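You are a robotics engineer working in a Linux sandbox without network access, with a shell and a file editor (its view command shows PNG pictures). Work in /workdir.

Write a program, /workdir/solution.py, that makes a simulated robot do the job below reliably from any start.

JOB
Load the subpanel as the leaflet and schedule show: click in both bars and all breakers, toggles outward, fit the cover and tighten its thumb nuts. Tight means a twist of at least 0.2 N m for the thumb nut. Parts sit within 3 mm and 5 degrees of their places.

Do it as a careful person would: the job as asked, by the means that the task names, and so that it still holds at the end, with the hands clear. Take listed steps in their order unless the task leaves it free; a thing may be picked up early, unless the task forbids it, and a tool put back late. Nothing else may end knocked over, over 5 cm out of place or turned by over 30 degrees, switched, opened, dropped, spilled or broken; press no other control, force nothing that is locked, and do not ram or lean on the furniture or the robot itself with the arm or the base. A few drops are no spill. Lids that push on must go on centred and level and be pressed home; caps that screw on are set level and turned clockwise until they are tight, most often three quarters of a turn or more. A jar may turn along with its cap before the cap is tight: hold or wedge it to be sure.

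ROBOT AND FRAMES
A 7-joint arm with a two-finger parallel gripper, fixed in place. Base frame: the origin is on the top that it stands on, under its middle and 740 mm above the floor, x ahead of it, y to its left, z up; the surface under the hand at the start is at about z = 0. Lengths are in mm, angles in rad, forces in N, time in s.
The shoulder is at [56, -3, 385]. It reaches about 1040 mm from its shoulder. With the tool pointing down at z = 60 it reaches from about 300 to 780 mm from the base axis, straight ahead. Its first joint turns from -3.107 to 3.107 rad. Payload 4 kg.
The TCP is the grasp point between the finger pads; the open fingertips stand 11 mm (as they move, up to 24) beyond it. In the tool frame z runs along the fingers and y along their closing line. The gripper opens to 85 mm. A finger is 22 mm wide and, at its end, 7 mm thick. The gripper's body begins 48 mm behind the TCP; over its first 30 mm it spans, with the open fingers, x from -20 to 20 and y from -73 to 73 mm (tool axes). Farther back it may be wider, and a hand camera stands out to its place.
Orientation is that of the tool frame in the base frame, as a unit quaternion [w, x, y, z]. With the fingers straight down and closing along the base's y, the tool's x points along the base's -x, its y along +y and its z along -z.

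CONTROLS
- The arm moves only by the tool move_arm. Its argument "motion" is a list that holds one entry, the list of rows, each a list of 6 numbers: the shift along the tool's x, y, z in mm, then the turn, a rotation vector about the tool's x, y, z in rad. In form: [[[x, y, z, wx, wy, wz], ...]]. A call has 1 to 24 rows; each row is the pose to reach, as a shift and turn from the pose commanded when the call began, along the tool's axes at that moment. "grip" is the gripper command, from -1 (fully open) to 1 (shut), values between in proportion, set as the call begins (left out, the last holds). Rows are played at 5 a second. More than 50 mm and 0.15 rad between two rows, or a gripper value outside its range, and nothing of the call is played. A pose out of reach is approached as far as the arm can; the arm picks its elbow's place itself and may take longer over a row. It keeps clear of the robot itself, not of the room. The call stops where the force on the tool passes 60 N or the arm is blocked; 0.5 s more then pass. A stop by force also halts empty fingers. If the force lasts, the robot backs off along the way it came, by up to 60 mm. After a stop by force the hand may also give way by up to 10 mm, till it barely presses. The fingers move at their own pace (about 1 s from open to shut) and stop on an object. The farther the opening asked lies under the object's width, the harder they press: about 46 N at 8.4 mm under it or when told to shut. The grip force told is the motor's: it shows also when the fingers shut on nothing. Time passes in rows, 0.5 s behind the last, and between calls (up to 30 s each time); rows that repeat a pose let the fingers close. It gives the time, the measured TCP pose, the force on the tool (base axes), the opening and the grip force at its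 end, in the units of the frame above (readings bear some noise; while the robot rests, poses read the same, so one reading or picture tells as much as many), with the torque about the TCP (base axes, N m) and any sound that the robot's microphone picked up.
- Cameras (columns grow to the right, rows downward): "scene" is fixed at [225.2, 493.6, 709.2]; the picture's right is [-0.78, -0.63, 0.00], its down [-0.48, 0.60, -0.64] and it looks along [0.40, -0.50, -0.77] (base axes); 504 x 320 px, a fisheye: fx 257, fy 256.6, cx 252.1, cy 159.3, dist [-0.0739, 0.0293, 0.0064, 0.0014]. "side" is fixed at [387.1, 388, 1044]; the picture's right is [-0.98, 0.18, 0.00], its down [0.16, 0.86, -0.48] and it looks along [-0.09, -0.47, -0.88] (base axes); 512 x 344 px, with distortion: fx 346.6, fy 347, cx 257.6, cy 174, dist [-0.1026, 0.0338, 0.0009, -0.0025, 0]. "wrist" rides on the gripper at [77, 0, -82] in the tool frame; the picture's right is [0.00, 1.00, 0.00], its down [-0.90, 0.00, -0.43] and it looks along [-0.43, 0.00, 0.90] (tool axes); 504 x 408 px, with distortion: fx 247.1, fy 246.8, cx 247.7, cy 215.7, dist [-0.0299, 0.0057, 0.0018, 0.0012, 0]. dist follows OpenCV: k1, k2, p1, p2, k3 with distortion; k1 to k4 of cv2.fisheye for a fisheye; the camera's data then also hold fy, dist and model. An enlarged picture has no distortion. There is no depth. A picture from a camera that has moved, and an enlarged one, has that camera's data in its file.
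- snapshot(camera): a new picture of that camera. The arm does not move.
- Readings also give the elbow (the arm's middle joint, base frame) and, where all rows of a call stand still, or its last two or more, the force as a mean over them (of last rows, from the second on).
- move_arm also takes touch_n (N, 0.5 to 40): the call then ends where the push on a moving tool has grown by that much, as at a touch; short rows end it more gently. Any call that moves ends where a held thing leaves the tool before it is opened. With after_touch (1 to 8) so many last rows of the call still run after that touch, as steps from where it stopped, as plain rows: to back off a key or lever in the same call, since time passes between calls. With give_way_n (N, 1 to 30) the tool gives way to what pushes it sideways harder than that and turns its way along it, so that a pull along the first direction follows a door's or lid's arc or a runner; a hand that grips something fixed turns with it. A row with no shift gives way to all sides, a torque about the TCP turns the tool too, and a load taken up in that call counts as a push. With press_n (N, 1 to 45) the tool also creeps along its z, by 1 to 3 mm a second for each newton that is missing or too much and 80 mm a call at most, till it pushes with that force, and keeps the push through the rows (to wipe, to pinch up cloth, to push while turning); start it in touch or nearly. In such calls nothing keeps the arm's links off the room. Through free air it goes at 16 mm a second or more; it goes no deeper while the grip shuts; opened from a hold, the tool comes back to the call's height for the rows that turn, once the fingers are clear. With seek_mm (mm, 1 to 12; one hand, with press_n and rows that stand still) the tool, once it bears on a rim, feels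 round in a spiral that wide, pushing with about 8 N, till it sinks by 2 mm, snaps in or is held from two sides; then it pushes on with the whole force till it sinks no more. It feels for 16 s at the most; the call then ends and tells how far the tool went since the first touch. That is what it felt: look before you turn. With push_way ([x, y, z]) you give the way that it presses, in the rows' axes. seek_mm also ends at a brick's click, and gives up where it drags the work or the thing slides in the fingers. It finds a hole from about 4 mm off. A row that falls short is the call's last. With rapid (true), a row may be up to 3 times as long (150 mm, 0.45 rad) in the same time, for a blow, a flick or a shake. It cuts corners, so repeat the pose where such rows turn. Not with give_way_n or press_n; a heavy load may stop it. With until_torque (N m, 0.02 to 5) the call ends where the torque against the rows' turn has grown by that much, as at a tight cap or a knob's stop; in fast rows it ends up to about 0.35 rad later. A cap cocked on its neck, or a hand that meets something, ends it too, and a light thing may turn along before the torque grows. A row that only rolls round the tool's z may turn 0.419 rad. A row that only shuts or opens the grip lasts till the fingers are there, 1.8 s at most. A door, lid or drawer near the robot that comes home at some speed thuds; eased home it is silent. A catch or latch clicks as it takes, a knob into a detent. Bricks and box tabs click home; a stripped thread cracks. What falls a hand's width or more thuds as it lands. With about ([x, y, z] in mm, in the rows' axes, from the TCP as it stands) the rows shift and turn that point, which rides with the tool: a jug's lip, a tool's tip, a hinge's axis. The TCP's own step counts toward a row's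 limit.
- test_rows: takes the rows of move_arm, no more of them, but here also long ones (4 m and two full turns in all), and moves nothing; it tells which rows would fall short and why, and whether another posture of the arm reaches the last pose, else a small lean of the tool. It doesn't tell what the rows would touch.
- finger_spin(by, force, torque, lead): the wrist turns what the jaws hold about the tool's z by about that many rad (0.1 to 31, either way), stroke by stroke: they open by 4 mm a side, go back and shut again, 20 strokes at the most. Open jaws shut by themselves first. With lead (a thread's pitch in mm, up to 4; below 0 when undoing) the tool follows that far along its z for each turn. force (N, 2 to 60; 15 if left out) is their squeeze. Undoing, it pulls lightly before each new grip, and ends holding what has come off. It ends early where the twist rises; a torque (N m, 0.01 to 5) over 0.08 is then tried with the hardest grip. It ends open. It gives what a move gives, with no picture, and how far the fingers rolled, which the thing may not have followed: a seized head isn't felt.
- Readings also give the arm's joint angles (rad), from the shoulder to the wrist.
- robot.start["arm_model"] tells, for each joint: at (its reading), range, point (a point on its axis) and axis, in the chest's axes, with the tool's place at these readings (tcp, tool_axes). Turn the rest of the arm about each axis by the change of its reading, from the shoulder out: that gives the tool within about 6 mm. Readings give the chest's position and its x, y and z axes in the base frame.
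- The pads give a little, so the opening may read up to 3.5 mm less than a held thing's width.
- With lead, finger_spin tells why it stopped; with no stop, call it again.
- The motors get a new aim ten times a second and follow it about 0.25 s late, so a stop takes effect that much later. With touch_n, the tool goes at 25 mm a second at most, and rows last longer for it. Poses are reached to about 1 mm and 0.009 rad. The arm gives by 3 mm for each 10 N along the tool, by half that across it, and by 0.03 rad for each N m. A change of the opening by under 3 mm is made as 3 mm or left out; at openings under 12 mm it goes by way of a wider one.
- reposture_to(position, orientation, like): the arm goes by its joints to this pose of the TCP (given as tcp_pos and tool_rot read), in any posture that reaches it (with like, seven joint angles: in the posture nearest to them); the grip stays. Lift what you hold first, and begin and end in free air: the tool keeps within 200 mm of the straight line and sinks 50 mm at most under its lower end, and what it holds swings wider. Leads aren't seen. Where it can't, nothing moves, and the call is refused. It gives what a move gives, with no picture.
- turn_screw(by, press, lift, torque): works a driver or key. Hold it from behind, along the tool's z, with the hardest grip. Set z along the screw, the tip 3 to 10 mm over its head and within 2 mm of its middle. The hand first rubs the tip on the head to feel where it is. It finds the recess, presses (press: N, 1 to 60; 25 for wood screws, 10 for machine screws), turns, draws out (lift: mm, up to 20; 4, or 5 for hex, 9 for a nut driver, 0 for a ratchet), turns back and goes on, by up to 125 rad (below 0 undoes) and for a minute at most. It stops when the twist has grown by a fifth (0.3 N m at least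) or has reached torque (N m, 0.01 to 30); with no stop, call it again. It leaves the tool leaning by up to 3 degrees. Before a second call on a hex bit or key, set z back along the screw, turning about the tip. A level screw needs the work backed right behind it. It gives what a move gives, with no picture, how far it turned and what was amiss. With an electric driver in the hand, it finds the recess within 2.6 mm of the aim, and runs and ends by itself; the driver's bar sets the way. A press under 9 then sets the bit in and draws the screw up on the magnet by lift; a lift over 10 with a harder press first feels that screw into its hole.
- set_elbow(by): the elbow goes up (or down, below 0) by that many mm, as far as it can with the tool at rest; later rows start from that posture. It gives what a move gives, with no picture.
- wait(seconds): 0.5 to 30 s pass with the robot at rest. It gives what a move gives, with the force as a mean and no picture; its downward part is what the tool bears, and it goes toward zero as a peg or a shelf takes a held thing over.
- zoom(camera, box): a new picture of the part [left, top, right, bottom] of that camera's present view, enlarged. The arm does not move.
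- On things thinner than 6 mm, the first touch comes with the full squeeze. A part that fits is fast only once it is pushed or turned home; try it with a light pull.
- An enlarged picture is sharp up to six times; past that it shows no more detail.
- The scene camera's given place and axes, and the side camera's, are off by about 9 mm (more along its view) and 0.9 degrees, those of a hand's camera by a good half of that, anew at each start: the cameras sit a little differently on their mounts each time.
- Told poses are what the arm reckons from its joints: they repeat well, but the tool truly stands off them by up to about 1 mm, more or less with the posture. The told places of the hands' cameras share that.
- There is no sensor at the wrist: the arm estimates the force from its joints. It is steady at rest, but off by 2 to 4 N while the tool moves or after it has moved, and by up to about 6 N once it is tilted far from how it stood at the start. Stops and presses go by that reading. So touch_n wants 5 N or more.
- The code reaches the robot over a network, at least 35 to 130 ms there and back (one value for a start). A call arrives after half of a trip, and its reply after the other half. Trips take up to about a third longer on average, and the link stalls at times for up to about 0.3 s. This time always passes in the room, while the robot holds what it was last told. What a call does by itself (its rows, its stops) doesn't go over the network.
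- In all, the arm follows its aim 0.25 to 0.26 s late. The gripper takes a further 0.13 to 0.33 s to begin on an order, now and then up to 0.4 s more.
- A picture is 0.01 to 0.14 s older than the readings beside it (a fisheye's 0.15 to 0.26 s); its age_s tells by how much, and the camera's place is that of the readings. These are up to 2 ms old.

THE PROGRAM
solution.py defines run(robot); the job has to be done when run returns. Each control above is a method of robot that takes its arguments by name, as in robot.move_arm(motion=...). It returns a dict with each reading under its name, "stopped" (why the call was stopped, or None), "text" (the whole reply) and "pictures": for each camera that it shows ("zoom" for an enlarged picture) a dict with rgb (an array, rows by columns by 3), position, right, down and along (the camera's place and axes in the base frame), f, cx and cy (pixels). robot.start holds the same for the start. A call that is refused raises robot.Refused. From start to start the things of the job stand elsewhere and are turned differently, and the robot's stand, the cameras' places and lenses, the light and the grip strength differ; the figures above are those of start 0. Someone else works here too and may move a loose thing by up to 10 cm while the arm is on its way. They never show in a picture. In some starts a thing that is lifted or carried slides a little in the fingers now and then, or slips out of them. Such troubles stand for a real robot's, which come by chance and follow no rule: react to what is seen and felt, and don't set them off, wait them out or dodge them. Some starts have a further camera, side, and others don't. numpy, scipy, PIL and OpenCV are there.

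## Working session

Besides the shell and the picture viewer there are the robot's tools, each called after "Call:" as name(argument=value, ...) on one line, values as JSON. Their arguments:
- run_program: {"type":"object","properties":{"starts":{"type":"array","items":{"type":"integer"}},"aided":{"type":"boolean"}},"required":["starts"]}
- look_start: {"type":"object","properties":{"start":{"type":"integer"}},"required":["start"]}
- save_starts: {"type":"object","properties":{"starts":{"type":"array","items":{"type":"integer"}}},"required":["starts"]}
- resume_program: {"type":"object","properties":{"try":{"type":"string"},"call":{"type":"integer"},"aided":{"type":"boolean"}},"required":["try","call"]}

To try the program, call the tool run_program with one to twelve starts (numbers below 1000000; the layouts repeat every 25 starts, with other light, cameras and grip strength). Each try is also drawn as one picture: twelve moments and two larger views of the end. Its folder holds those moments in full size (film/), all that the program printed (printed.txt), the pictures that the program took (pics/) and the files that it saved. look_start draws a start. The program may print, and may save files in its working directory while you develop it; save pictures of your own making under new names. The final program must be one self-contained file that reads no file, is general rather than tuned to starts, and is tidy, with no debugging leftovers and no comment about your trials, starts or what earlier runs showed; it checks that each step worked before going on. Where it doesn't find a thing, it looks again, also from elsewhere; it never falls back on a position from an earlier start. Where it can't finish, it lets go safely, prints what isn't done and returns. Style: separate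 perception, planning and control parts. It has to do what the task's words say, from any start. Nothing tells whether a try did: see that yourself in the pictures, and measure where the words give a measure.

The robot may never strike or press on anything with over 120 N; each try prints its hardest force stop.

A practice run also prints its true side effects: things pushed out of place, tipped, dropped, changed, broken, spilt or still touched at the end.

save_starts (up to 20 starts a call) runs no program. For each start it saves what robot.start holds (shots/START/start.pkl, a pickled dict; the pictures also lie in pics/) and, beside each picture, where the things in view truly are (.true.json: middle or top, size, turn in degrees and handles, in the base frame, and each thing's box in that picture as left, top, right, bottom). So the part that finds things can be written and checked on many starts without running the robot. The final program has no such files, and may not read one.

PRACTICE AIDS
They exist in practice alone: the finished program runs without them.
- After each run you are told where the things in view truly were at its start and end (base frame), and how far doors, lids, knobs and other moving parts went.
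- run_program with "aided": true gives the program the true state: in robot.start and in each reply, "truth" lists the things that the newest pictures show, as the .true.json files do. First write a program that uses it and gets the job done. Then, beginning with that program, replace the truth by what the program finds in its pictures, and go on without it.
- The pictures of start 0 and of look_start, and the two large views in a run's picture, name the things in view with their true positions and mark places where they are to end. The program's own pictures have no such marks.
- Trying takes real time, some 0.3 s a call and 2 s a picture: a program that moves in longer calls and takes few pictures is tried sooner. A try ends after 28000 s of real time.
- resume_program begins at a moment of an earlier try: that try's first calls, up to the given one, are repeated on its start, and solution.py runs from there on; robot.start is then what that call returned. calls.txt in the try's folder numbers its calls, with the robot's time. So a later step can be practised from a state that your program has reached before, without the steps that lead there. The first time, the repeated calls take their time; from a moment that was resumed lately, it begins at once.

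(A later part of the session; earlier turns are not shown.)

View /workdir/tmp/side_m0.png

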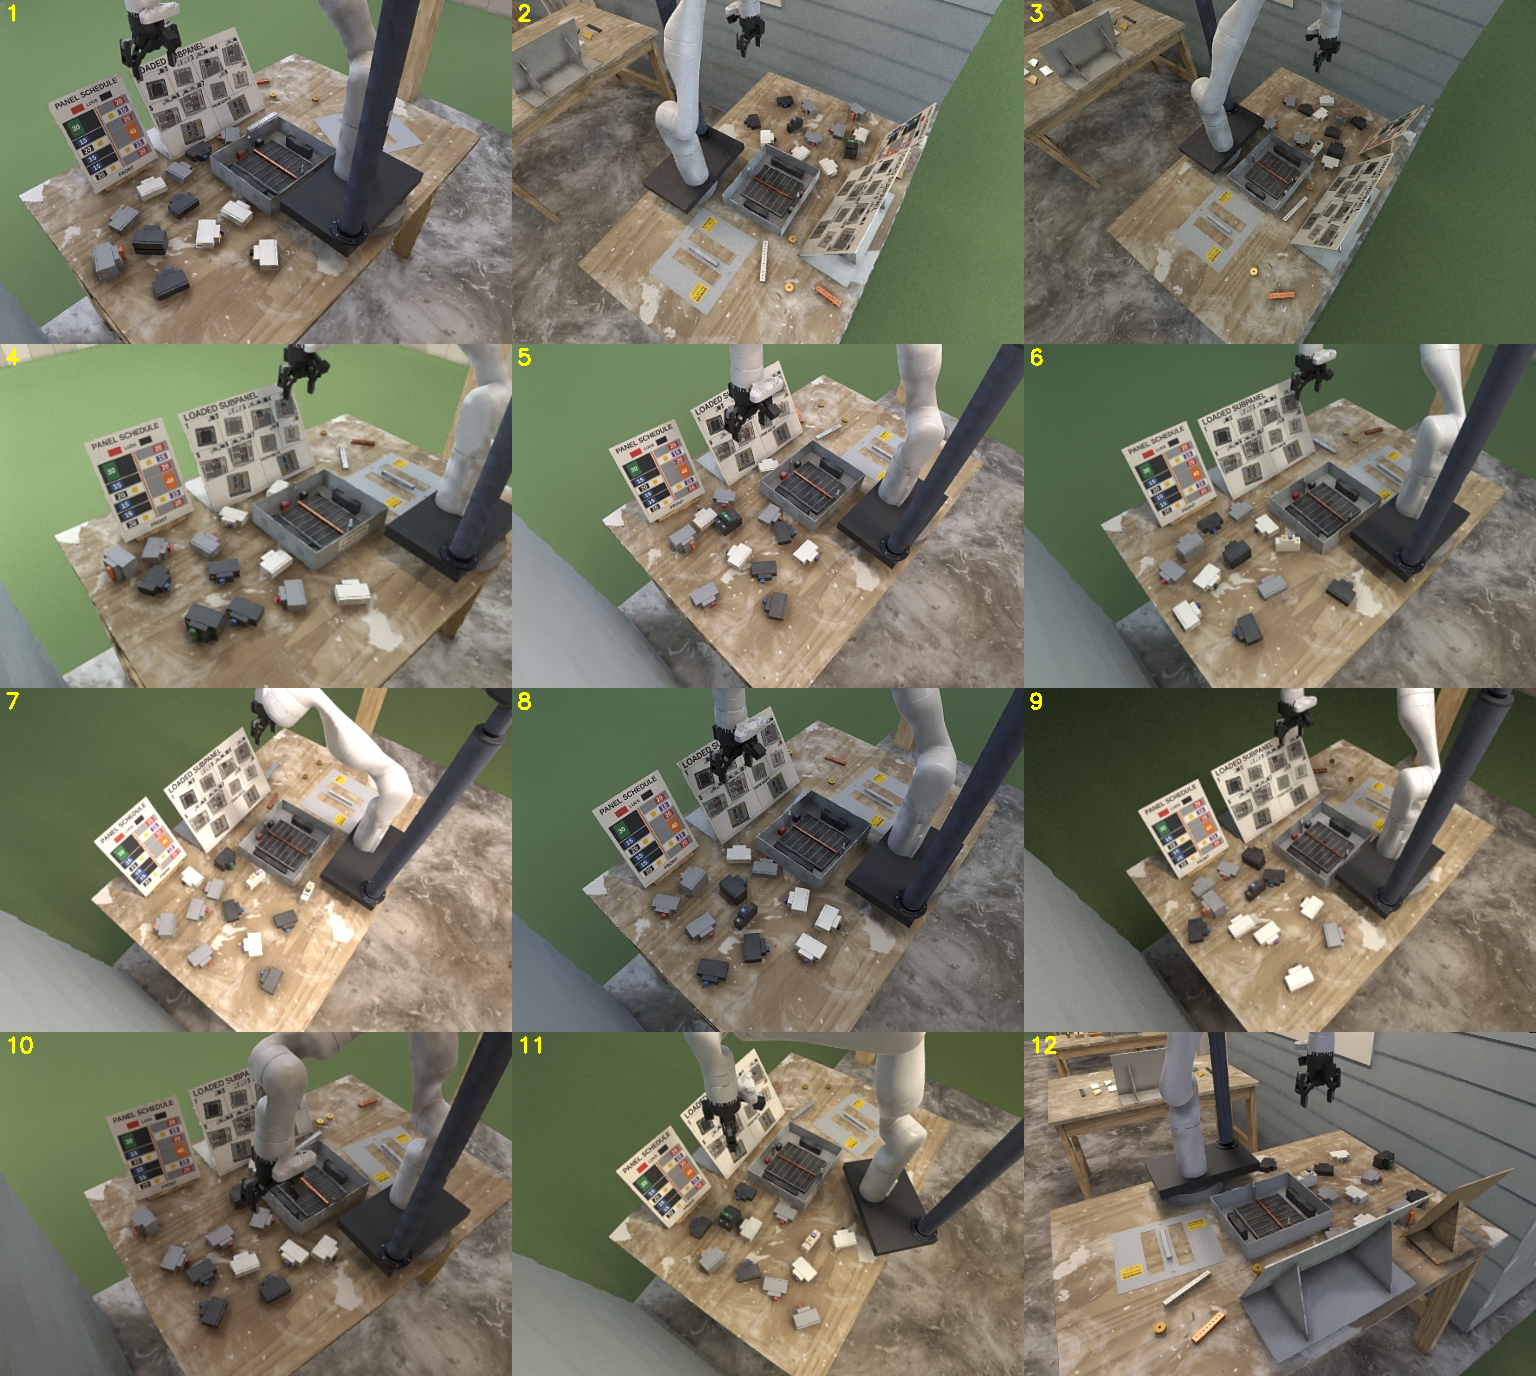

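View /workdir/tmp/side_m1.png

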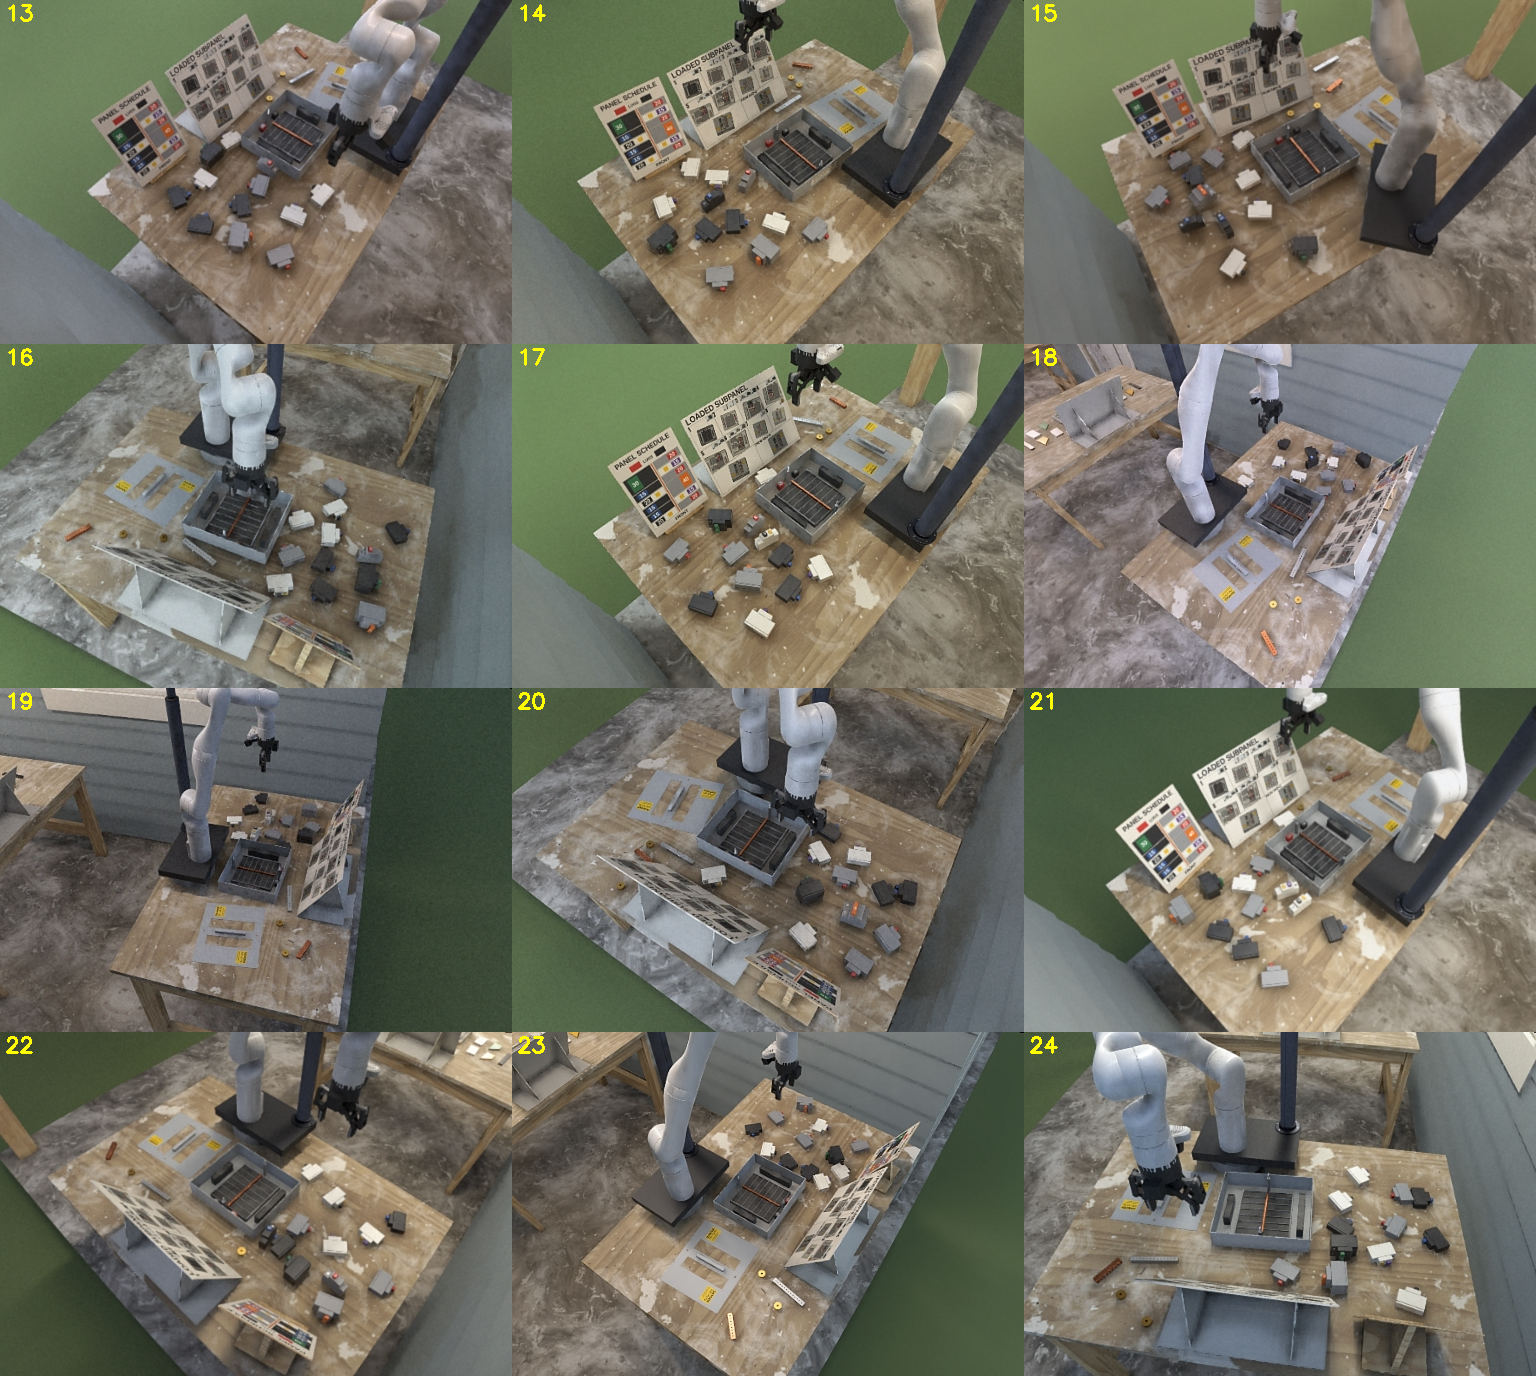

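```bash
cd /workdir; cat > solution.py <<'EOF'
import numpy as np, os, sys, time, cv2
from scipy.spatial.transform import Rotation as Rot

def R_of(r):
    q=r['tool_rot']; return Rot.from_quat([q[1],q[2],q[3],q[0]]).as_matrix()

def run(robot):
    print(os.getcwd(), os.listdir('.'), os.path.exists('/workdir/shots'), sys.version, os.cpu_count())
    print([a for a in dir(robot) if not a.startswith('_')])
    r=robot.move_arm(motion=[[[0,0,-20,0,0,0]]])
    print({k:(v if k!='pictures' else list(v)) for k,v in r.items()})
    r=robot.zoom(camera='side',box=[170,25,290,150])
    print({k:(v if k!='pictures' else {c:{kk:(vv if kk!='rgb' else vv.shape) for kk,vv in p.items()} for c,p in v.items()}) for k,v in r.items()})
    r=robot.zoom(camera='side',box=[70,70,190,190])
    print(r['pictures']['zoom']['rgb'].shape)
    r=robot.zoom(camera='side',box=[245,105,365,205])
    print(r['pictures']['zoom']['rgb'].shape)
    r=robot.zoom(camera='wrist',box=[0,0,504,408])
    print({kk:(vv if kk!='rgb' else vv.shape) for kk,vv in r['pictures']['zoom'].items()})
    r=robot.zoom(camera='scene',box=[0,0,504,320])
    print({kk:(vv if kk!='rgb' else vv.shape) for kk,vv in r['pictures']['zoom'].items()})
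    r=robot.snapshot(camera='wrist')
    print(r['text'])
    print(robot.test_rows(motion=[[[0,0,500,0,0,0]]]))
EOF
```

```text
(no output)
```

Call:
run_program(starts=[8], aided=true)

```text
start 8: the program ran to its end; ended at 2 s after 8 calls; force stops 0; side effects: none; picture: runs/003_start8/film.png
truly, at the start (base frame, mm): subpanel middle [310.0, 100.0, 42.0], turned -90.0 degrees; panel cover middle [254.0, -234.0, 9.0], turned -92.0 degrees; neutral bar middle [469.0, -1.0, 7.0], turned 7.0 degrees; ground bar middle [503.0, -310.0, 7.0], turned -79.0 degrees; dryer breaker middle [370.0, 407.0, 25.0], turned -4.0 degrees; fifteen amp breaker middle [284.0, 457.0, 34.0], turned -88.0 degrees; ground fault breaker middle [96.0, 306.0, 12.0], turned -78.0 degrees; fifteen amp breaker middle [240.0, 633.0, 12.0], turned -148.0 degrees; fifteen amp breaker middle [200.0, 503.0, 12.0], turned -44.0 degrees; ground fault breaker middle [462.0, 301.0, 12.0], turned 42.0 degrees; twenty amp breaker middle [486.0, 587.0, 12.0], turned -151.0 degrees; arc fault breaker middle [88.0, 418.0, 12.0], turned -173.0 degrees; twenty amp breaker middle [350.0, 561.0, 12.0], turned -99.0 degrees; range breaker middle [491.0, 477.0, 25.0], turned 100.0 degrees; arc fault breaker middle [212.0, 317.0, 12.0], turned 119.0 degrees; twenty amp breaker middle [360.0, 286.0, 12.0], turned 33.0 degrees
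truly, at the end (base frame, mm): subpanel middle [310.0, 100.0, 42.0], turned -90.0 degrees; panel cover middle [254.0, -234.0, 9.0], turned -92.0 degrees; neutral bar middle [469.0, -1.0, 7.0], turned 7.0 degrees; ground bar middle [503.0, -310.0, 7.0], turned -79.0 degrees; dryer breaker middle [370.0, 407.0, 25.0], turned -4.0 degrees; fifteen amp breaker middle [284.0, 457.0, 34.0], turned -88.0 degrees; ground fault breaker middle [96.0, 306.0, 12.0], turned -78.0 degrees; fifteen amp breaker middle [240.0, 633.0, 12.0], turned -148.0 degrees; fifteen amp breaker middle [200.0, 503.0, 12.0], turned -44.0 degrees; ground fault breaker middle [462.0, 301.0, 12.0], turned 42.0 degrees; twenty amp breaker middle [486.0, 587.0, 12.0], turned -151.0 degrees; arc fault breaker middle [88.0, 418.0, 12.0], turned -173.0 degrees; twenty amp breaker middle [350.0, 561.0, 12.0], turned -99.0 degrees; range breaker middle [491.0, 477.0, 25.0], turned 100.0 degrees; arc fault breaker middle [212.0, 317.0, 12.0], turned 119.0 degrees; twenty amp breaker middle [360.0, 286.0, 12.0], turned 33.0 degrees
y([ 0.0964, -0.3092, -0.9461]), 'f': 117.5, 'cx': 251.8, 'cy': 251.8, 'age_s': 0.185, 'rgb': (504, 504, 3)}
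taken
{'stopped': None, 'text': 'every row is in reach', 'every row is in reach': '', 'truth': [{'name': 'subpanel', 'centre': [310.0, 100.0, 42.0], 'size': [290.0, 250.0, 84.0], 'yaw': -90.0, 'tilt': 0, 'foot_top_z': [0.0, 84.0]}, {'name': 'panel cover', 'centre': [254.0, -234.0, 9.0], 'size': [290.0, 250.0, 18.0], 'yaw': -92.0, 'tilt': 0, 'foot_top_z': [0.0, 18.0]}, {'name': 'neutral bar', 'centre': [469.0, -1.0, 7.0], 'size': [14.0, 140.0, 18.0], 'yaw': 7.0, 'tilt': 90, 'foot_top_z': [0.0, 14.0]}, {'name': 'ground bar', 'centre': [503.0, -310.0, 7.0], 'size': [14.0, 90.0, 18.0], 'yaw': -79.0, 'tilt': 90, 'foot_top_z': [0.0, 14.0]}, {'name': 'dryer breaker', 'centre': [370.0, 407.0, 25.0], 'size': [76.0, 50.0, 68.0], 'yaw': -4.0, 'tilt': 90, 'foot_top_z': [0.0, 50.0]}, {'name': 'fifteen amp breaker', 'centre': [284.0, 457.0, 34.0], 'size': [76.0, 25.0, 68.0], 'yaw': -88.0, 'tilt': 0, 'foot_top_z': [0.0, 68.0]}, {'name': 'ground fault breaker', 'centre': [96.0, 306.0, 12.0], 'size': [76.0, 25.0, 68.0], 'yaw': -78.0, 'tilt': 90, 'foot_top_z': [0.0, 25.0]}, {'name': 'fifteen amp breaker', 'centre': [240.0, 633.0, 12.0], 'size': [76.0, 25.0, 68.0], 'yaw': -148.0, 'tilt': 90, 'foot_top_z': [0.0, 25.0]}, {'name': 'fifteen amp breaker', 'centre': [200.0, 503.0, 12.0], 'size': [76.0, 25.0, 68.0], 'yaw': -44.0, 'tilt': 90, 'foot_top_z': [0.0, 25.0]}, {'name': 'ground fault breaker', 'centre': [462.0, 301.0, 12.0], 'size': [76.0, 25.0, 68.0], 'yaw': 42.0, 'tilt': 90, 'foot_top_z': [0.0, 25.0]}, {'name': 'twenty amp breaker', 'centre': [486.0, 587.0, 12.0], 'size': [76.0, 25.0, 68.0], 'yaw': -151.0, 'tilt': 90, 'foot_top_z': [0.0, 25.0]}, {'name': 'arc fault breaker', 'centre': [88.0, 418.0, 12.0], 'size': [76.0, 25.0, 68.0], 'yaw': -173.0, 'tilt': 90, 'foot_top_z': [0.0, 25.0]},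 {'name': 'twenty amp breaker', 'centre': [350.0, 561.0, 12.0], 'size': [76.0, 25.0, 68.0], 'yaw': -99.0, 'tilt': 90, 'foot_top_z': [0.0, 25.0]}, {'name': 'range breaker', 'centre': [491.0, 477.0, 25.0], 'size': [76.0, 50.0, 68.0], 'yaw': 100.0, 'tilt': 90, 'foot_top_z': [0.0, 50.0]}, {'name': 'arc fault breaker', 'centre': [212.0, 317.0, 12.0], 'size': [76.0, 25.0, 68.0], 'yaw': 119.0, 'tilt': 90, 'foot_top_z': [0.0, 25.0]}, {'name': 'twenty amp breaker', 'centre': [360.0, 286.0, 12.0], 'size': [76.0, 25.0, 68.0], 'yaw': 33.0, 'tilt': 90, 'foot_top_z': [0.0, 25.0]}], 'pictures': {}}
```

```bash
cd /workdir; ls -laR runs/003_start8 | head -60; cut -c1-900 runs/003_start8/printed.txt; cat runs/003_start8/calls.txt
```

```text
runs/003_start8:
total 1100
drwxr-xr-x 4 agent agent    4096 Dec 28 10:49 .
drwxr-xr-x 3 agent agent    4096 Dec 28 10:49 ..
-rw-r--r-- 1 agent agent     117 Jan  1  1970 calls.txt
drwxr-xr-x 2 agent agent    4096 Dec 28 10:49 film
-rw-r--r-- 1 agent agent 1085444 Jan  1  1970 film.png
drwxr-xr-x 2 agent agent    4096 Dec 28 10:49 pics
-rw-r--r-- 1 agent agent    8987 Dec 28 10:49 printed.txt
-rw-r--r-- 1 agent agent    1276 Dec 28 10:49 solution.py

runs/003_start8/film:
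total 3680
drwxr-xr-x 2 agent agent   4096 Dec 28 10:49 .
drwxr-xr-x 4 agent agent   4096 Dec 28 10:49 ..
-rw-r--r-- 1 agent agent 311213 Jan  1  1970 00_0s.png
-rw-r--r-- 1 agent agent 311213 Jan  1  1970 01_0s.png
-rw-r--r-- 1 agent agent 311213 Jan  1  1970 02_0s.png
-rw-r--r-- 1 agent agent 311213 Jan  1  1970 03_0s.png
-rw-r--r-- 1 agent agent 311213 Jan  1  1970 04_0s.png
-rw-r--r-- 1 agent agent 311213 Jan  1  1970 05_0s.png
-rw-r--r-- 1 agent agent 311551 Jan  1  1970 06_2s.png
-rw-r--r-- 1 agent agent 311551 Jan  1  1970 07_2s.png
-rw-r--r-- 1 agent agent 311551 Jan  1  1970 08_2s.png
-rw-r--r-- 1 agent agent 311551 Jan  1  1970 09_2s.png
-rw-r--r-- 1 agent agent 311551 Jan  1  1970 10_2s.png
-rw-r--r-- 1 agent agent 311551 Jan  1  1970 11_2s.png

runs/003_start8/pics:
total 2644
drwxr-xr-x 2 agent agent   4096 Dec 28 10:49 .
drwxr-xr-x 4 agent agent   4096 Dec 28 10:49 ..
-rw-r--r-- 1 agent agent    271 Jan  1  1970 000_scene.json
-rw-r--r-- 1 agent agent 252719 Jan  1  1970 000_scene.png
-rw-r--r-- 1 agent agent    275 Jan  1  1970 000_side.json
-rw-r--r-- 1 agent agent 268258 Jan  1  1970 000_side.png
-rw-r--r-- 1 agent agent    270 Jan  1  1970 000_wrist.json
-rw-r--r-- 1 agent agent 305057 Jan  1  1970 000_wrist.png
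-rw-r--r-- 1 agent agent    196 Jan  1  1970 002_zoom.json
-rw-r--r-- 1 agent agent 293297 Jan  1  1970 002_zoom.png
-rw-r--r-- 1 agent agent    196 Jan  1  1970 003_zoom.json
-rw-r--r-- 1 agent agent 267652 Jan  1  1970 003_zoom.png
-rw-r--r-- 1 agent agent    196 Jan  1  1970 004_zoom.json
-rw-r--r-- 1 agent agent 264945 Jan  1  1970 004_zoom.png
-rw-r--r-- 1 agent agent    193 Jan  1  1970 005_zoom.json
-rw-r--r-- 1 agent agent 307929 Jan  1  1970 005_zoom.png
-rw-r--r-- 1 agent agent    195 Jan  1  1970 006_zoom.json
-rw-r--r-- 1 agent agent 379725 Jan  1  1970 006_zoom.png
-rw-r--r-- 1 agent agent    271 Jan  1  1970 007_wrist.json
-rw-r--r-- 1 agent agent 304367 Jan  1  1970 007_wrist.png
/workdir/runs/003_start8 ['.link', 'solution.py', 'printed.txt', 'pics'] True 3.13.15 (main, Aug  5 2026, 12:25:43) [GCC 15.3.0] 2
['Refused', 'start']
{'stopped': None, 'text': "time: 1.2\ntcp_pos: [472.3, 268.9, 341.0]\ntool_rot: [0.001, 0.0, 1.0, 0.0]\nft_force: [0.9, 0.8, -0.8]\ntorque: [-0.15, 0.12, -0.06]\nopening: 85.2\nfinger_force: 0.1\njoint angles: [0.314, 0.525, -0.424, 1.421, 0.22, 1.243, 2.382]\nelbow: [260.0, 59.1, 749.8]\njoints allow a turn about the tool's z of: [6.283, -1.396]\nchest position: [0.0, -0.1, 384.8]\nchest axes: [[1.0, 0.0, 0.0], [0.0, 1.0, 0.0], [0.0, 0.0, 1.0]]", 'time': 1.2, 'tcp_pos': [472.3, 268.9, 341.0], 'tool_rot': [0.001, 0.0, 1.0, 0.0], 'ft_force': [0.9, 0.8, -0.8], 'torque': [-0.15, 0.12, -0.06], 'opening': 85.2, 'finger_force': 0.1, 'joint angles': [0.314, 0.525, -0.424, 1.421, 0.22, 1.243, 2.382], 'elbow': [260.0, 59.1, 749.8], "joints allow a turn about the tool's z of": [6.283, -1.396], 'chest position': [0.0, -0.1, 384.8], 'chest axes': [[1.0, 0.0, 0.0], [0.0, 1.0, 0.0], [0.0, 0.0, 1.0]], 
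{'stopped': None, 'text': '2.69 times; it has an f, cx and cy of its own', '2.69 times; it has an f, cx and cy of its own': '', 'truth': [{'name': 'subpanel', 'centre': [310.0, 100.0, 42.0], 'size': [290.0, 250.0, 84.0], 'yaw': -90.0, 'tilt': 0, 'foot_top_z': [0.0, 84.0]}, {'name': 'panel cover', 'centre': [254.0, -234.0, 9.0], 'size': [290.0, 250.0, 18.0], 'yaw': -92.0, 'tilt': 0, 'foot_top_z': [0.0, 18.0]}, {'name': 'neutral bar', 'centre': [469.0, -1.0, 7.0], 'size': [14.0, 140.0, 18.0], 'yaw': 7.0, 'tilt': 90, 'foot_top_z': [0.0, 14.0]}, {'name': 'ground bar', 'centre': [503.0, -310.0, 7.0], 'size': [14.0, 90.0, 18.0], 'yaw': -79.0, 'tilt': 90, 'foot_top_z': [0.0, 14.0]}, {'name': 'dryer breaker', 'centre': [370.0, 407.0, 25.0], 'size': [76.0, 50.0, 68.0], 'yaw': -4.0, 'tilt': 90, 'foot_top_z': [0.0, 50.0]}, {'name': 'fifteen amp breaker', 'centre': [284.0, 457.0, 34.0], 'size': [76.
(346, 512, 3)
(346, 512, 3)
{'position': array([395.5, 269.3, 421.9]), 'right': array([ 6.e-04,  1.e+00, -8.e-04]), 'down': array([ 9.021e-01, -2.000e-04,  4.317e-01]), 'along': array([ 0.4317, -0.001 , -0.9021]), 'f': 237.2, 'cx': 248.8, 'cy': 217.4, 'age_s': 0.035, 'rgb': (408, 504, 3)}
{'position': array([ 51.3, 496. , 547. ]), 'right': array([-0.9547, -0.2976,  0.    ]), 'down': array([-0.2815,  0.9032, -0.3239]), 'along': array([ 0.0964, -0.3092, -0.9461]), 'f': 117.5, 'cx': 251.8, 'cy': 251.8, 'age_s': 0.185, 'rgb': (504, 504, 3)}
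taken
{'stopped': None, 'text': 'every row is in reach', 'every row is in reach': '', 'truth': [{'name': 'subpanel', 'centre': [310.0, 100.0, 42.0], 'size': [290.0, 250.0, 84.0], 'yaw': -90.0, 'tilt': 0, 'foot_top_z': [0.0, 84.0]}, {'name': 'panel cover', 'centre': [254.0, -234.0, 9.0], 'size': [290.0, 250.0, 18.0], 'yaw': -92.0, 'tilt': 0, 'foot_top_z': [0.0, 18.0]}, {'name': 'neutral bar', 'centre': [469.0, -1.0, 7.0], 'size': [14.0, 140.0, 18.0], 'yaw': 7.0, 'tilt': 90, 'foot_top_z': [0.0, 14.0]}, {'name': 'ground bar', 'centre': [503.0, -310.0, 7.0], 'size': [14.0, 90.0, 18.0], 'yaw': -79.0, 'tilt': 90, 'foot_top_z': [0.0, 14.0]}, {'name': 'dryer breaker', 'centre': [370.0, 407.0, 25.0], 'size': [76.0, 50.0, 68.0], 'yaw': -4.0, 'tilt': 90, 'foot_top_z': [0.0, 50.0]}, {'name': 'fifteen amp breaker', 'centre': [284.0, 457.0, 34.0], 'size': [76.0, 25.0, 68.0], 'yaw': -88.0, 'tilt': 0, 'foot_t
1 1.2 s move_arm
2 1.3 s zoom
3 1.4 s zoom
4 1.5 s zoom
5 1.6 s zoom
6 1.6 s zoom
7 1.7 s snapshot
8 1.8 s test_rows
```

```bash
cd /workdir; mkdir -p dev; cat > dev/lib.py <<'EOF'
import numpy as np, cv2, pickle, time
from scipy.spatial.transform import Rotation as Rot
np.set_printoptions(precision=2,suppress=True,linewidth=200)
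def unit(v):
    v=np.asarray(v,float); return v/np.linalg.norm(v)
def R_of(r):
    q=r['tool_rot']; return Rot.from_quat([q[1],q[2],q[3],q[0]]).as_matrix()
def quat(R):
    q=Rot.from_matrix(R).as_quat(); return [float(q[3]),float(q[0]),float(q[1]),float(q[2])]
def rot(axis,deg):
    return Rot.from_rotvec(unit(axis)*np.radians(deg)).as_matrix()
def frame(z,x):
    z=unit(z); x=unit(np.asarray(x,float)-z*np.dot(x,z)); return np.column_stack([x,np.cross(z,x),z])
def down(yaw):
    "tool down, camera side (tool x) pointing to direction yaw"
    a=np.radians(yaw); return frame([0,0,-1],[np.cos(a),np.sin(a),0])
CAM_P=np.array([77,0,-82.]); CAM_R=np.array([[0,1,0],[-.902,0,-.4317],[-.4317,0,.902]]).T
class Arm:
    def __init__(s,robot):
        s.r=robot; s.take(robot.start); s.p=s.pos.copy(); s.R=s.rot.copy(); s.n=0
    def take(s,r):
        if 'tcp_pos' in r:
            s.last=r; s.pos=np.array(r['tcp_pos'],float); s.rot=R_of(r)
        if 'truth' in r: s.truth=r['truth']
        return r
    def show(s,tag=''):
        r=s.last
        extra=[l for l in r['text'].split('\n') if not l.startswith(('time','tcp_pos','tool_rot','ft_force','torque','opening','finger_force','joint','elbow','chest'))]
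        print(f"[{tag}] t={r['time']} pos={s.pos} err={s.pos-s.p} rerr={np.degrees(Rot.from_matrix(s.rot@s.R.T).as_rotvec())} F={r['ft_force']} T={r['torque']} op={r['opening']} gf={r['finger_force']} q={r['joint angles']} stop={r['stopped']} {extra}")
    def rows(s,poses,step=45,ang=0.14):
        out=[];p0,R0=s.p,s.R
        for p,R in poses:
            p=np.asarray(p,float)
            rv=Rot.from_matrix(R0.T@R).as_rotvec()
            n=max(1,int(np.ceil(max(np.linalg.norm(p-p0)/step,np.linalg.norm(rv)/ang))))
            for i in range(1,n+1):
                out.append((p0+(p-p0)*i/n,R0@Rot.from_rotvec(rv*i/n).as_matrix()))
            p0,R0=p,R
        return out
    def play(s,rows,**kw):
        for i in range(0,len(rows),20):
            ch=rows[i:i+20]
            m=[[float(v) for v in np.r_[s.R.T@(p-s.p),Rot.from_matrix(s.R.T@R).as_rotvec()]] for p,R in ch]
            r=s.take(s.r.move_arm(motion=[m],**kw))
            s.p,s.R=ch[-1]
            if r['stopped'] or 'press_n' in kw or 'give_way_n' in kw:
                s.p,s.R=s.pos.copy(),s.rot.copy()
                if r['stopped']: break
        return r
    def go(s,p=None,R=None,step=45,ang=0.14,hold=0,**kw):
        p=s.p if p is None else np.asarray(p,float); R=s.R if R is None else R
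        rows=s.rows([(p,R)],step,ang); rows+= [rows[-1]]*hold
        return s.play(rows,**kw)
    def grip(s,mm,hold=0):
        return s.go(grip=float(np.clip(1-2*mm/85,-1,1)),hold=hold)
    def repost(s,p,R,like=None):
        kw={} if like is None else {'like':[float(v) for v in like]}
        r=s.take(s.r.reposture_to(position=[float(v) for v in p],orientation=quat(R),**kw)); s.p=np.array(p,float); s.R=R
        return r
    def look(s,target,eye,up=(0,0,1)):
        a=unit(np.array(target,float)-eye); right=unit(np.cross(a,up)); dn=np.cross(a,right)
        R=np.column_stack([right,dn,a])@CAM_R.T
        return np.array(eye,float)-R@CAM_P,R
    def snap(s,cam='wrist',tag=None):
        r=s.take(s.r.snapshot(camera=cam)); p=r['pictures'][cam]; s.save(p,tag,cam); return p
    def zoom(s,box,cam='wrist',tag=None):
        r=s.take(s.r.zoom(camera=cam,box=[float(v) for v in box])); p=r['pictures']['zoom']; s.save(p,tag,cam); return p
    def save(s,p,tag,cam):
        if tag:
            d=dict(p); d['tcp']=s.pos; d['rot']=s.rot; d['cam']=cam; d['truth']=getattr(s,'truth',None); d['opening']=s.last['opening']
            pickle.dump(d,open(f'{tag}.pkl','wb')); cv2.imwrite(f'{tag}.png',p['rgb'][:,:,::-1])
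    def zoom_at(s,pic,P,size,cam='wrist',tag=None):
        u,v=project(pic,P); h,w=pic['rgb'].shape[:2]
        a=size/2; b=a*h/w
        u=np.clip(u,a,w-a); v=np.clip(v,b,h-b)
        return s.zoom([u-a,v-b,u+a,v+b],cam,tag)
def project(pic,P):
    P=np.asarray(P,float); d=P-pic['position']
    x=d@pic['right'];y=d@pic['down'];z=d@pic['along']
    x=x/z;y=y/z
    k=pic.get('dist')
    if k is not None:
        r2=x*x+y*y
        if pic['model']=='fisheye':
            r=np.sqrt(r2)+1e-12; t=np.arctan(r); s=t*(1+k[0]*t**2+k[1]*t**4+k[2]*t**6+k[3]*t**8)/r; x=x*s;y=y*s
        else:
            s=1+k[0]*r2+k[1]*r2**2+k[4]*r2**3
            x,y=x*s+2*k[2]*x*y+k[3]*(r2+2*x*x), y*s+k[2]*(r2+2*y*y)+2*k[3]*x*y
    return np.stack([pic['f']*x+pic['cx'],pic.get('fy',pic['f'])*y+pic['cy']],-1)
EOF
cat > solution.py <<'EOF'
import sys; sys.path.insert(0,'/workdir/dev')
from lib import *
def run(robot):
    a=Arm(robot)
    a.go([380,200,380]); a.show()
    p,R=a.look([620,110,130],np.array([300,110,340.]))
    a.go(p,R); a.show()
    pic=a.snap(tag='leaf')
    for i in range(3):
        for j in range(3):
            a.zoom([60+i*128,50+j*104,60+(i+1)*128,50+(j+1)*104],tag=f'leaf_{j}{i}')
    p,R=a.look([620,480,130],np.array([330,480,340.]))
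    a.go(p,R); a.show()
    pic=a.snap(tag='sched')
    a.zoom([126,102,378,306],tag='schedz')
EOF
```

```text
(no output)
```

Call:
run_program(starts=[8])

```text
start 8: the program ran to its end; ended at 10 s after 16 calls; force stops 0; side effects: none; picture: runs/004_start8/film.png
truly, at the start (base frame, mm): subpanel middle [310.0, 100.0, 42.0], turned -90.0 degrees; panel cover middle [254.0, -234.0, 9.0], turned -92.0 degrees; neutral bar middle [469.0, -1.0, 7.0], turned 7.0 degrees; ground bar middle [503.0, -310.0, 7.0], turned -79.0 degrees; dryer breaker middle [370.0, 407.0, 25.0], turned -4.0 degrees; fifteen amp breaker middle [284.0, 457.0, 34.0], turned -88.0 degrees; ground fault breaker middle [96.0, 306.0, 12.0], turned -78.0 degrees; fifteen amp breaker middle [240.0, 633.0, 12.0], turned -148.0 degrees; fifteen amp breaker middle [200.0, 503.0, 12.0], turned -44.0 degrees; ground fault breaker middle [462.0, 301.0, 12.0], turned 42.0 degrees; twenty amp breaker middle [486.0, 587.0, 12.0], turned -151.0 degrees; arc fault breaker middle [88.0, 418.0, 12.0], turned -173.0 degrees; twenty amp breaker middle [350.0, 561.0, 12.0], turned -99.0 degrees; range breaker middle [491.0, 477.0, 25.0], turned 100.0 degrees; arc fault breaker middle [212.0, 317.0, 12.0], turned 119.0 degrees; twenty amp breaker middle [360.0, 286.0, 12.0], turned 33.0 degrees
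truly, at the end (base frame, mm): subpanel middle [310.0, 100.0, 42.0], turned -90.0 degrees; panel cover middle [254.0, -234.0, 9.0], turned -92.0 degrees; neutral bar middle [469.0, -1.0, 7.0], turned 7.0 degrees; ground bar middle [503.0, -310.0, 7.0], turned -79.0 degrees; dryer breaker middle [370.0, 407.0, 25.0], turned -4.0 degrees; fifteen amp breaker middle [284.0, 457.0, 34.0], turned -88.0 degrees; ground fault breaker middle [96.0, 306.0, 12.0], turned -78.0 degrees; fifteen amp breaker middle [240.0, 633.0, 12.0], turned -148.0 degrees; fifteen amp breaker middle [200.0, 503.0, 12.0], turned -44.0 degrees; ground fault breaker middle [462.0, 301.0, 12.0], turned 42.0 degrees; twenty amp breaker middle [486.0, 587.0, 12.0], turned -151.0 degrees; arc fault breaker middle [88.0, 418.0, 12.0], turned -173.0 degrees; twenty amp breaker middle [350.0, 561.0, 12.0], turned -99.0 degrees; range breaker middle [491.0, 477.0, 25.0], turned 100.0 degrees; arc fault breaker middle [212.0, 317.0, 12.0], turned 119.0 degrees; twenty amp breaker middle [360.0, 286.0, 12.0], turned 33.0 degrees
[] t=1.3 pos=[379.2 199.7 380.4] err=[-0.8 -0.3  0.4] rerr=[ 0.11 -0.11  0.  ] F=[-0.5, 1.6, 0.2] T=[-0.26, 0.02, 0.07] op=85.2 gf=0.1 q=[0.171, 0.225, -0.476, 1.716, 0.11, 1.222, 2.468] stop=None []
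[] t=7.0 pos=[372.2 126.6 273.8] err=[ 1.26 16.6  21.09] rerr=[ 19.81  -0.13 -23.02] F=[4.2, -1.5, -3.0] T=[0.12, 0.15, -0.07] op=85.2 gf=0.0 q=[0.881, 1.208, -0.792, 2.527, 1.307, 2.044, 2.272] stop=None ['out of reach, approached as far as the arm can: row 1 (row 1: joint 4, 6 at its end (1 is at the shoulder); short by 7.0 mm and 0.122 rad)']
[] t=9.5 pos=[446.4 263.6 327.6] err=[  49.54 -216.4    78.06] rerr=[ 20.18  -1.62 -23.65] F=[3.0, -3.0, -5.0] T=[0.13, -0.12, 0.17] op=85.2 gf=0.1 q=[0.89, 0.859, -0.588, 2.073, 1.564, 1.803, 3.063] stop=None ['out of reach, approached as far as the arm can: row 5 (row 5: joint 7 at its end (1 is at the shoulder); short by 42.0 mm and 0.017 rad)']
```

```bash
cd /workdir; cat > solution.py <<'EOF'
import sys; sys.path.insert(0,'/workdir/dev')
from lib import *
def run(robot):
    a=Arm(robot)
    a.go([380,200,380]); a.show()
    p,R=a.look([620,110,130],np.array([340,110,350.]),up=(0,0,-1))
    a.go(p,R); a.show()
    pic=a.snap(tag='leaf')
    for i in range(3):
        for j in range(3):
            a.zoom([40+i*140,20+j*104,40+(i+1)*140,20+(j+1)*104+9],tag=f'leaf_{j}{i}')
    p,R=a.look([620,480,130],np.array([340,480,350.]),up=(0,0,-1))
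    a.go(p,R); a.show()
    pic=a.snap(tag='sched')
    a.zoom([126,82,378,286],tag='schedz')
EOF
```

```text
(no output)
```

Call:
run_program(starts=[8])

```text
start 8: the program ran to its end; ended at 6 s after 15 calls; force stops 0; side effects: none; picture: runs/005_start8/film.png
truly, at the start (base frame, mm): subpanel middle [310.0, 100.0, 42.0], turned -90.0 degrees; panel cover middle [254.0, -234.0, 9.0], turned -92.0 degrees; neutral bar middle [469.0, -1.0, 7.0], turned 7.0 degrees; ground bar middle [503.0, -310.0, 7.0], turned -79.0 degrees; dryer breaker middle [370.0, 407.0, 25.0], turned -4.0 degrees; fifteen amp breaker middle [284.0, 457.0, 34.0], turned -88.0 degrees; ground fault breaker middle [96.0, 306.0, 12.0], turned -78.0 degrees; fifteen amp breaker middle [240.0, 633.0, 12.0], turned -148.0 degrees; fifteen amp breaker middle [200.0, 503.0, 12.0], turned -44.0 degrees; ground fault breaker middle [462.0, 301.0, 12.0], turned 42.0 degrees; twenty amp breaker middle [486.0, 587.0, 12.0], turned -151.0 degrees; arc fault breaker middle [88.0, 418.0, 12.0], turned -173.0 degrees; twenty amp breaker middle [350.0, 561.0, 12.0], turned -99.0 degrees; range breaker middle [491.0, 477.0, 25.0], turned 100.0 degrees; arc fault breaker middle [212.0, 317.0, 12.0], turned 119.0 degrees; twenty amp breaker middle [360.0, 286.0, 12.0], turned 33.0 degrees
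truly, at the end (base frame, mm): subpanel middle [310.0, 100.0, 42.0], turned -90.0 degrees; panel cover middle [254.0, -234.0, 9.0], turned -92.0 degrees; neutral bar middle [469.0, -1.0, 7.0], turned 7.0 degrees; ground bar middle [503.0, -310.0, 7.0], turned -79.0 degrees; dryer breaker middle [370.0, 407.0, 25.0], turned -4.0 degrees; fifteen amp breaker middle [284.0, 457.0, 34.0], turned -88.0 degrees; ground fault breaker middle [96.0, 306.0, 12.0], turned -78.0 degrees; fifteen amp breaker middle [240.0, 633.0, 12.0], turned -148.0 degrees; fifteen amp breaker middle [200.0, 503.0, 12.0], turned -44.0 degrees; ground fault breaker middle [462.0, 301.0, 12.0], turned 42.0 degrees; twenty amp breaker middle [486.0, 587.0, 12.0], turned -151.0 degrees; arc fault breaker middle [88.0, 418.0, 12.0], turned -173.0 degrees; twenty amp breaker middle [350.0, 561.0, 12.0], turned -99.0 degrees; range breaker middle [491.0, 477.0, 25.0], turned 100.0 degrees; arc fault breaker middle [212.0, 317.0, 12.0], turned 119.0 degrees; twenty amp breaker middle [360.0, 286.0, 12.0], turned 33.0 degrees
[] t=1.3 pos=[379.2 199.7 380.4] err=[-0.8 -0.3  0.4] rerr=[ 0.11 -0.11  0.  ] F=[-0.5, 1.6, 0.2] T=[-0.26, 0.02, 0.07] op=85.2 gf=0.1 q=[0.171, 0.225, -0.476, 1.716, 0.11, 1.222, 2.468] stop=None []
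[] t=2.7 pos=[445.4 110.7 310.4] err=[ 0.06  0.7  -0.14] rerr=[-0.05  0.25  0.22] F=[3.4, -0.3, -0.7] T=[0.21, 0.54, -0.21] op=85.2 gf=0.1 q=[0.106, 0.12, -0.335, 2.208, 0.525, 0.457, 2.281] stop=None []
[] t=6.3 pos=[444.7 480.3 311. ] err=[-0.64  0.3   0.46] rerr=[0.11 0.03 0.03] F=[3.8, 1.0, -1.8] T=[-0.05, 0.41, -0.02] op=85.2 gf=0.1 q=[0.895, 0.682, -0.354, 1.34, 0.74, 1.073, 1.648] stop=None []
```

```bash
cd /workdir/runs/005_start8; python3 -c "
import cv2,numpy as np
r=lambda n:cv2.imread(n+'.png')
im=np.vstack([np.hstack([r(f'leaf_{j}{i}') for i in range(3)]) for j in range(3)])
cv2.imwrite('/workdir/tmp/a.png',im[::-1,::-1])
cv2.imwrite('/workdir/tmp/b.png',np.hstack([r('leaf')[::-1,::-1],r('sched')[::-1,::-1],r('schedz')[::-1,::-1]]))
"
```

```text
(no output)
```

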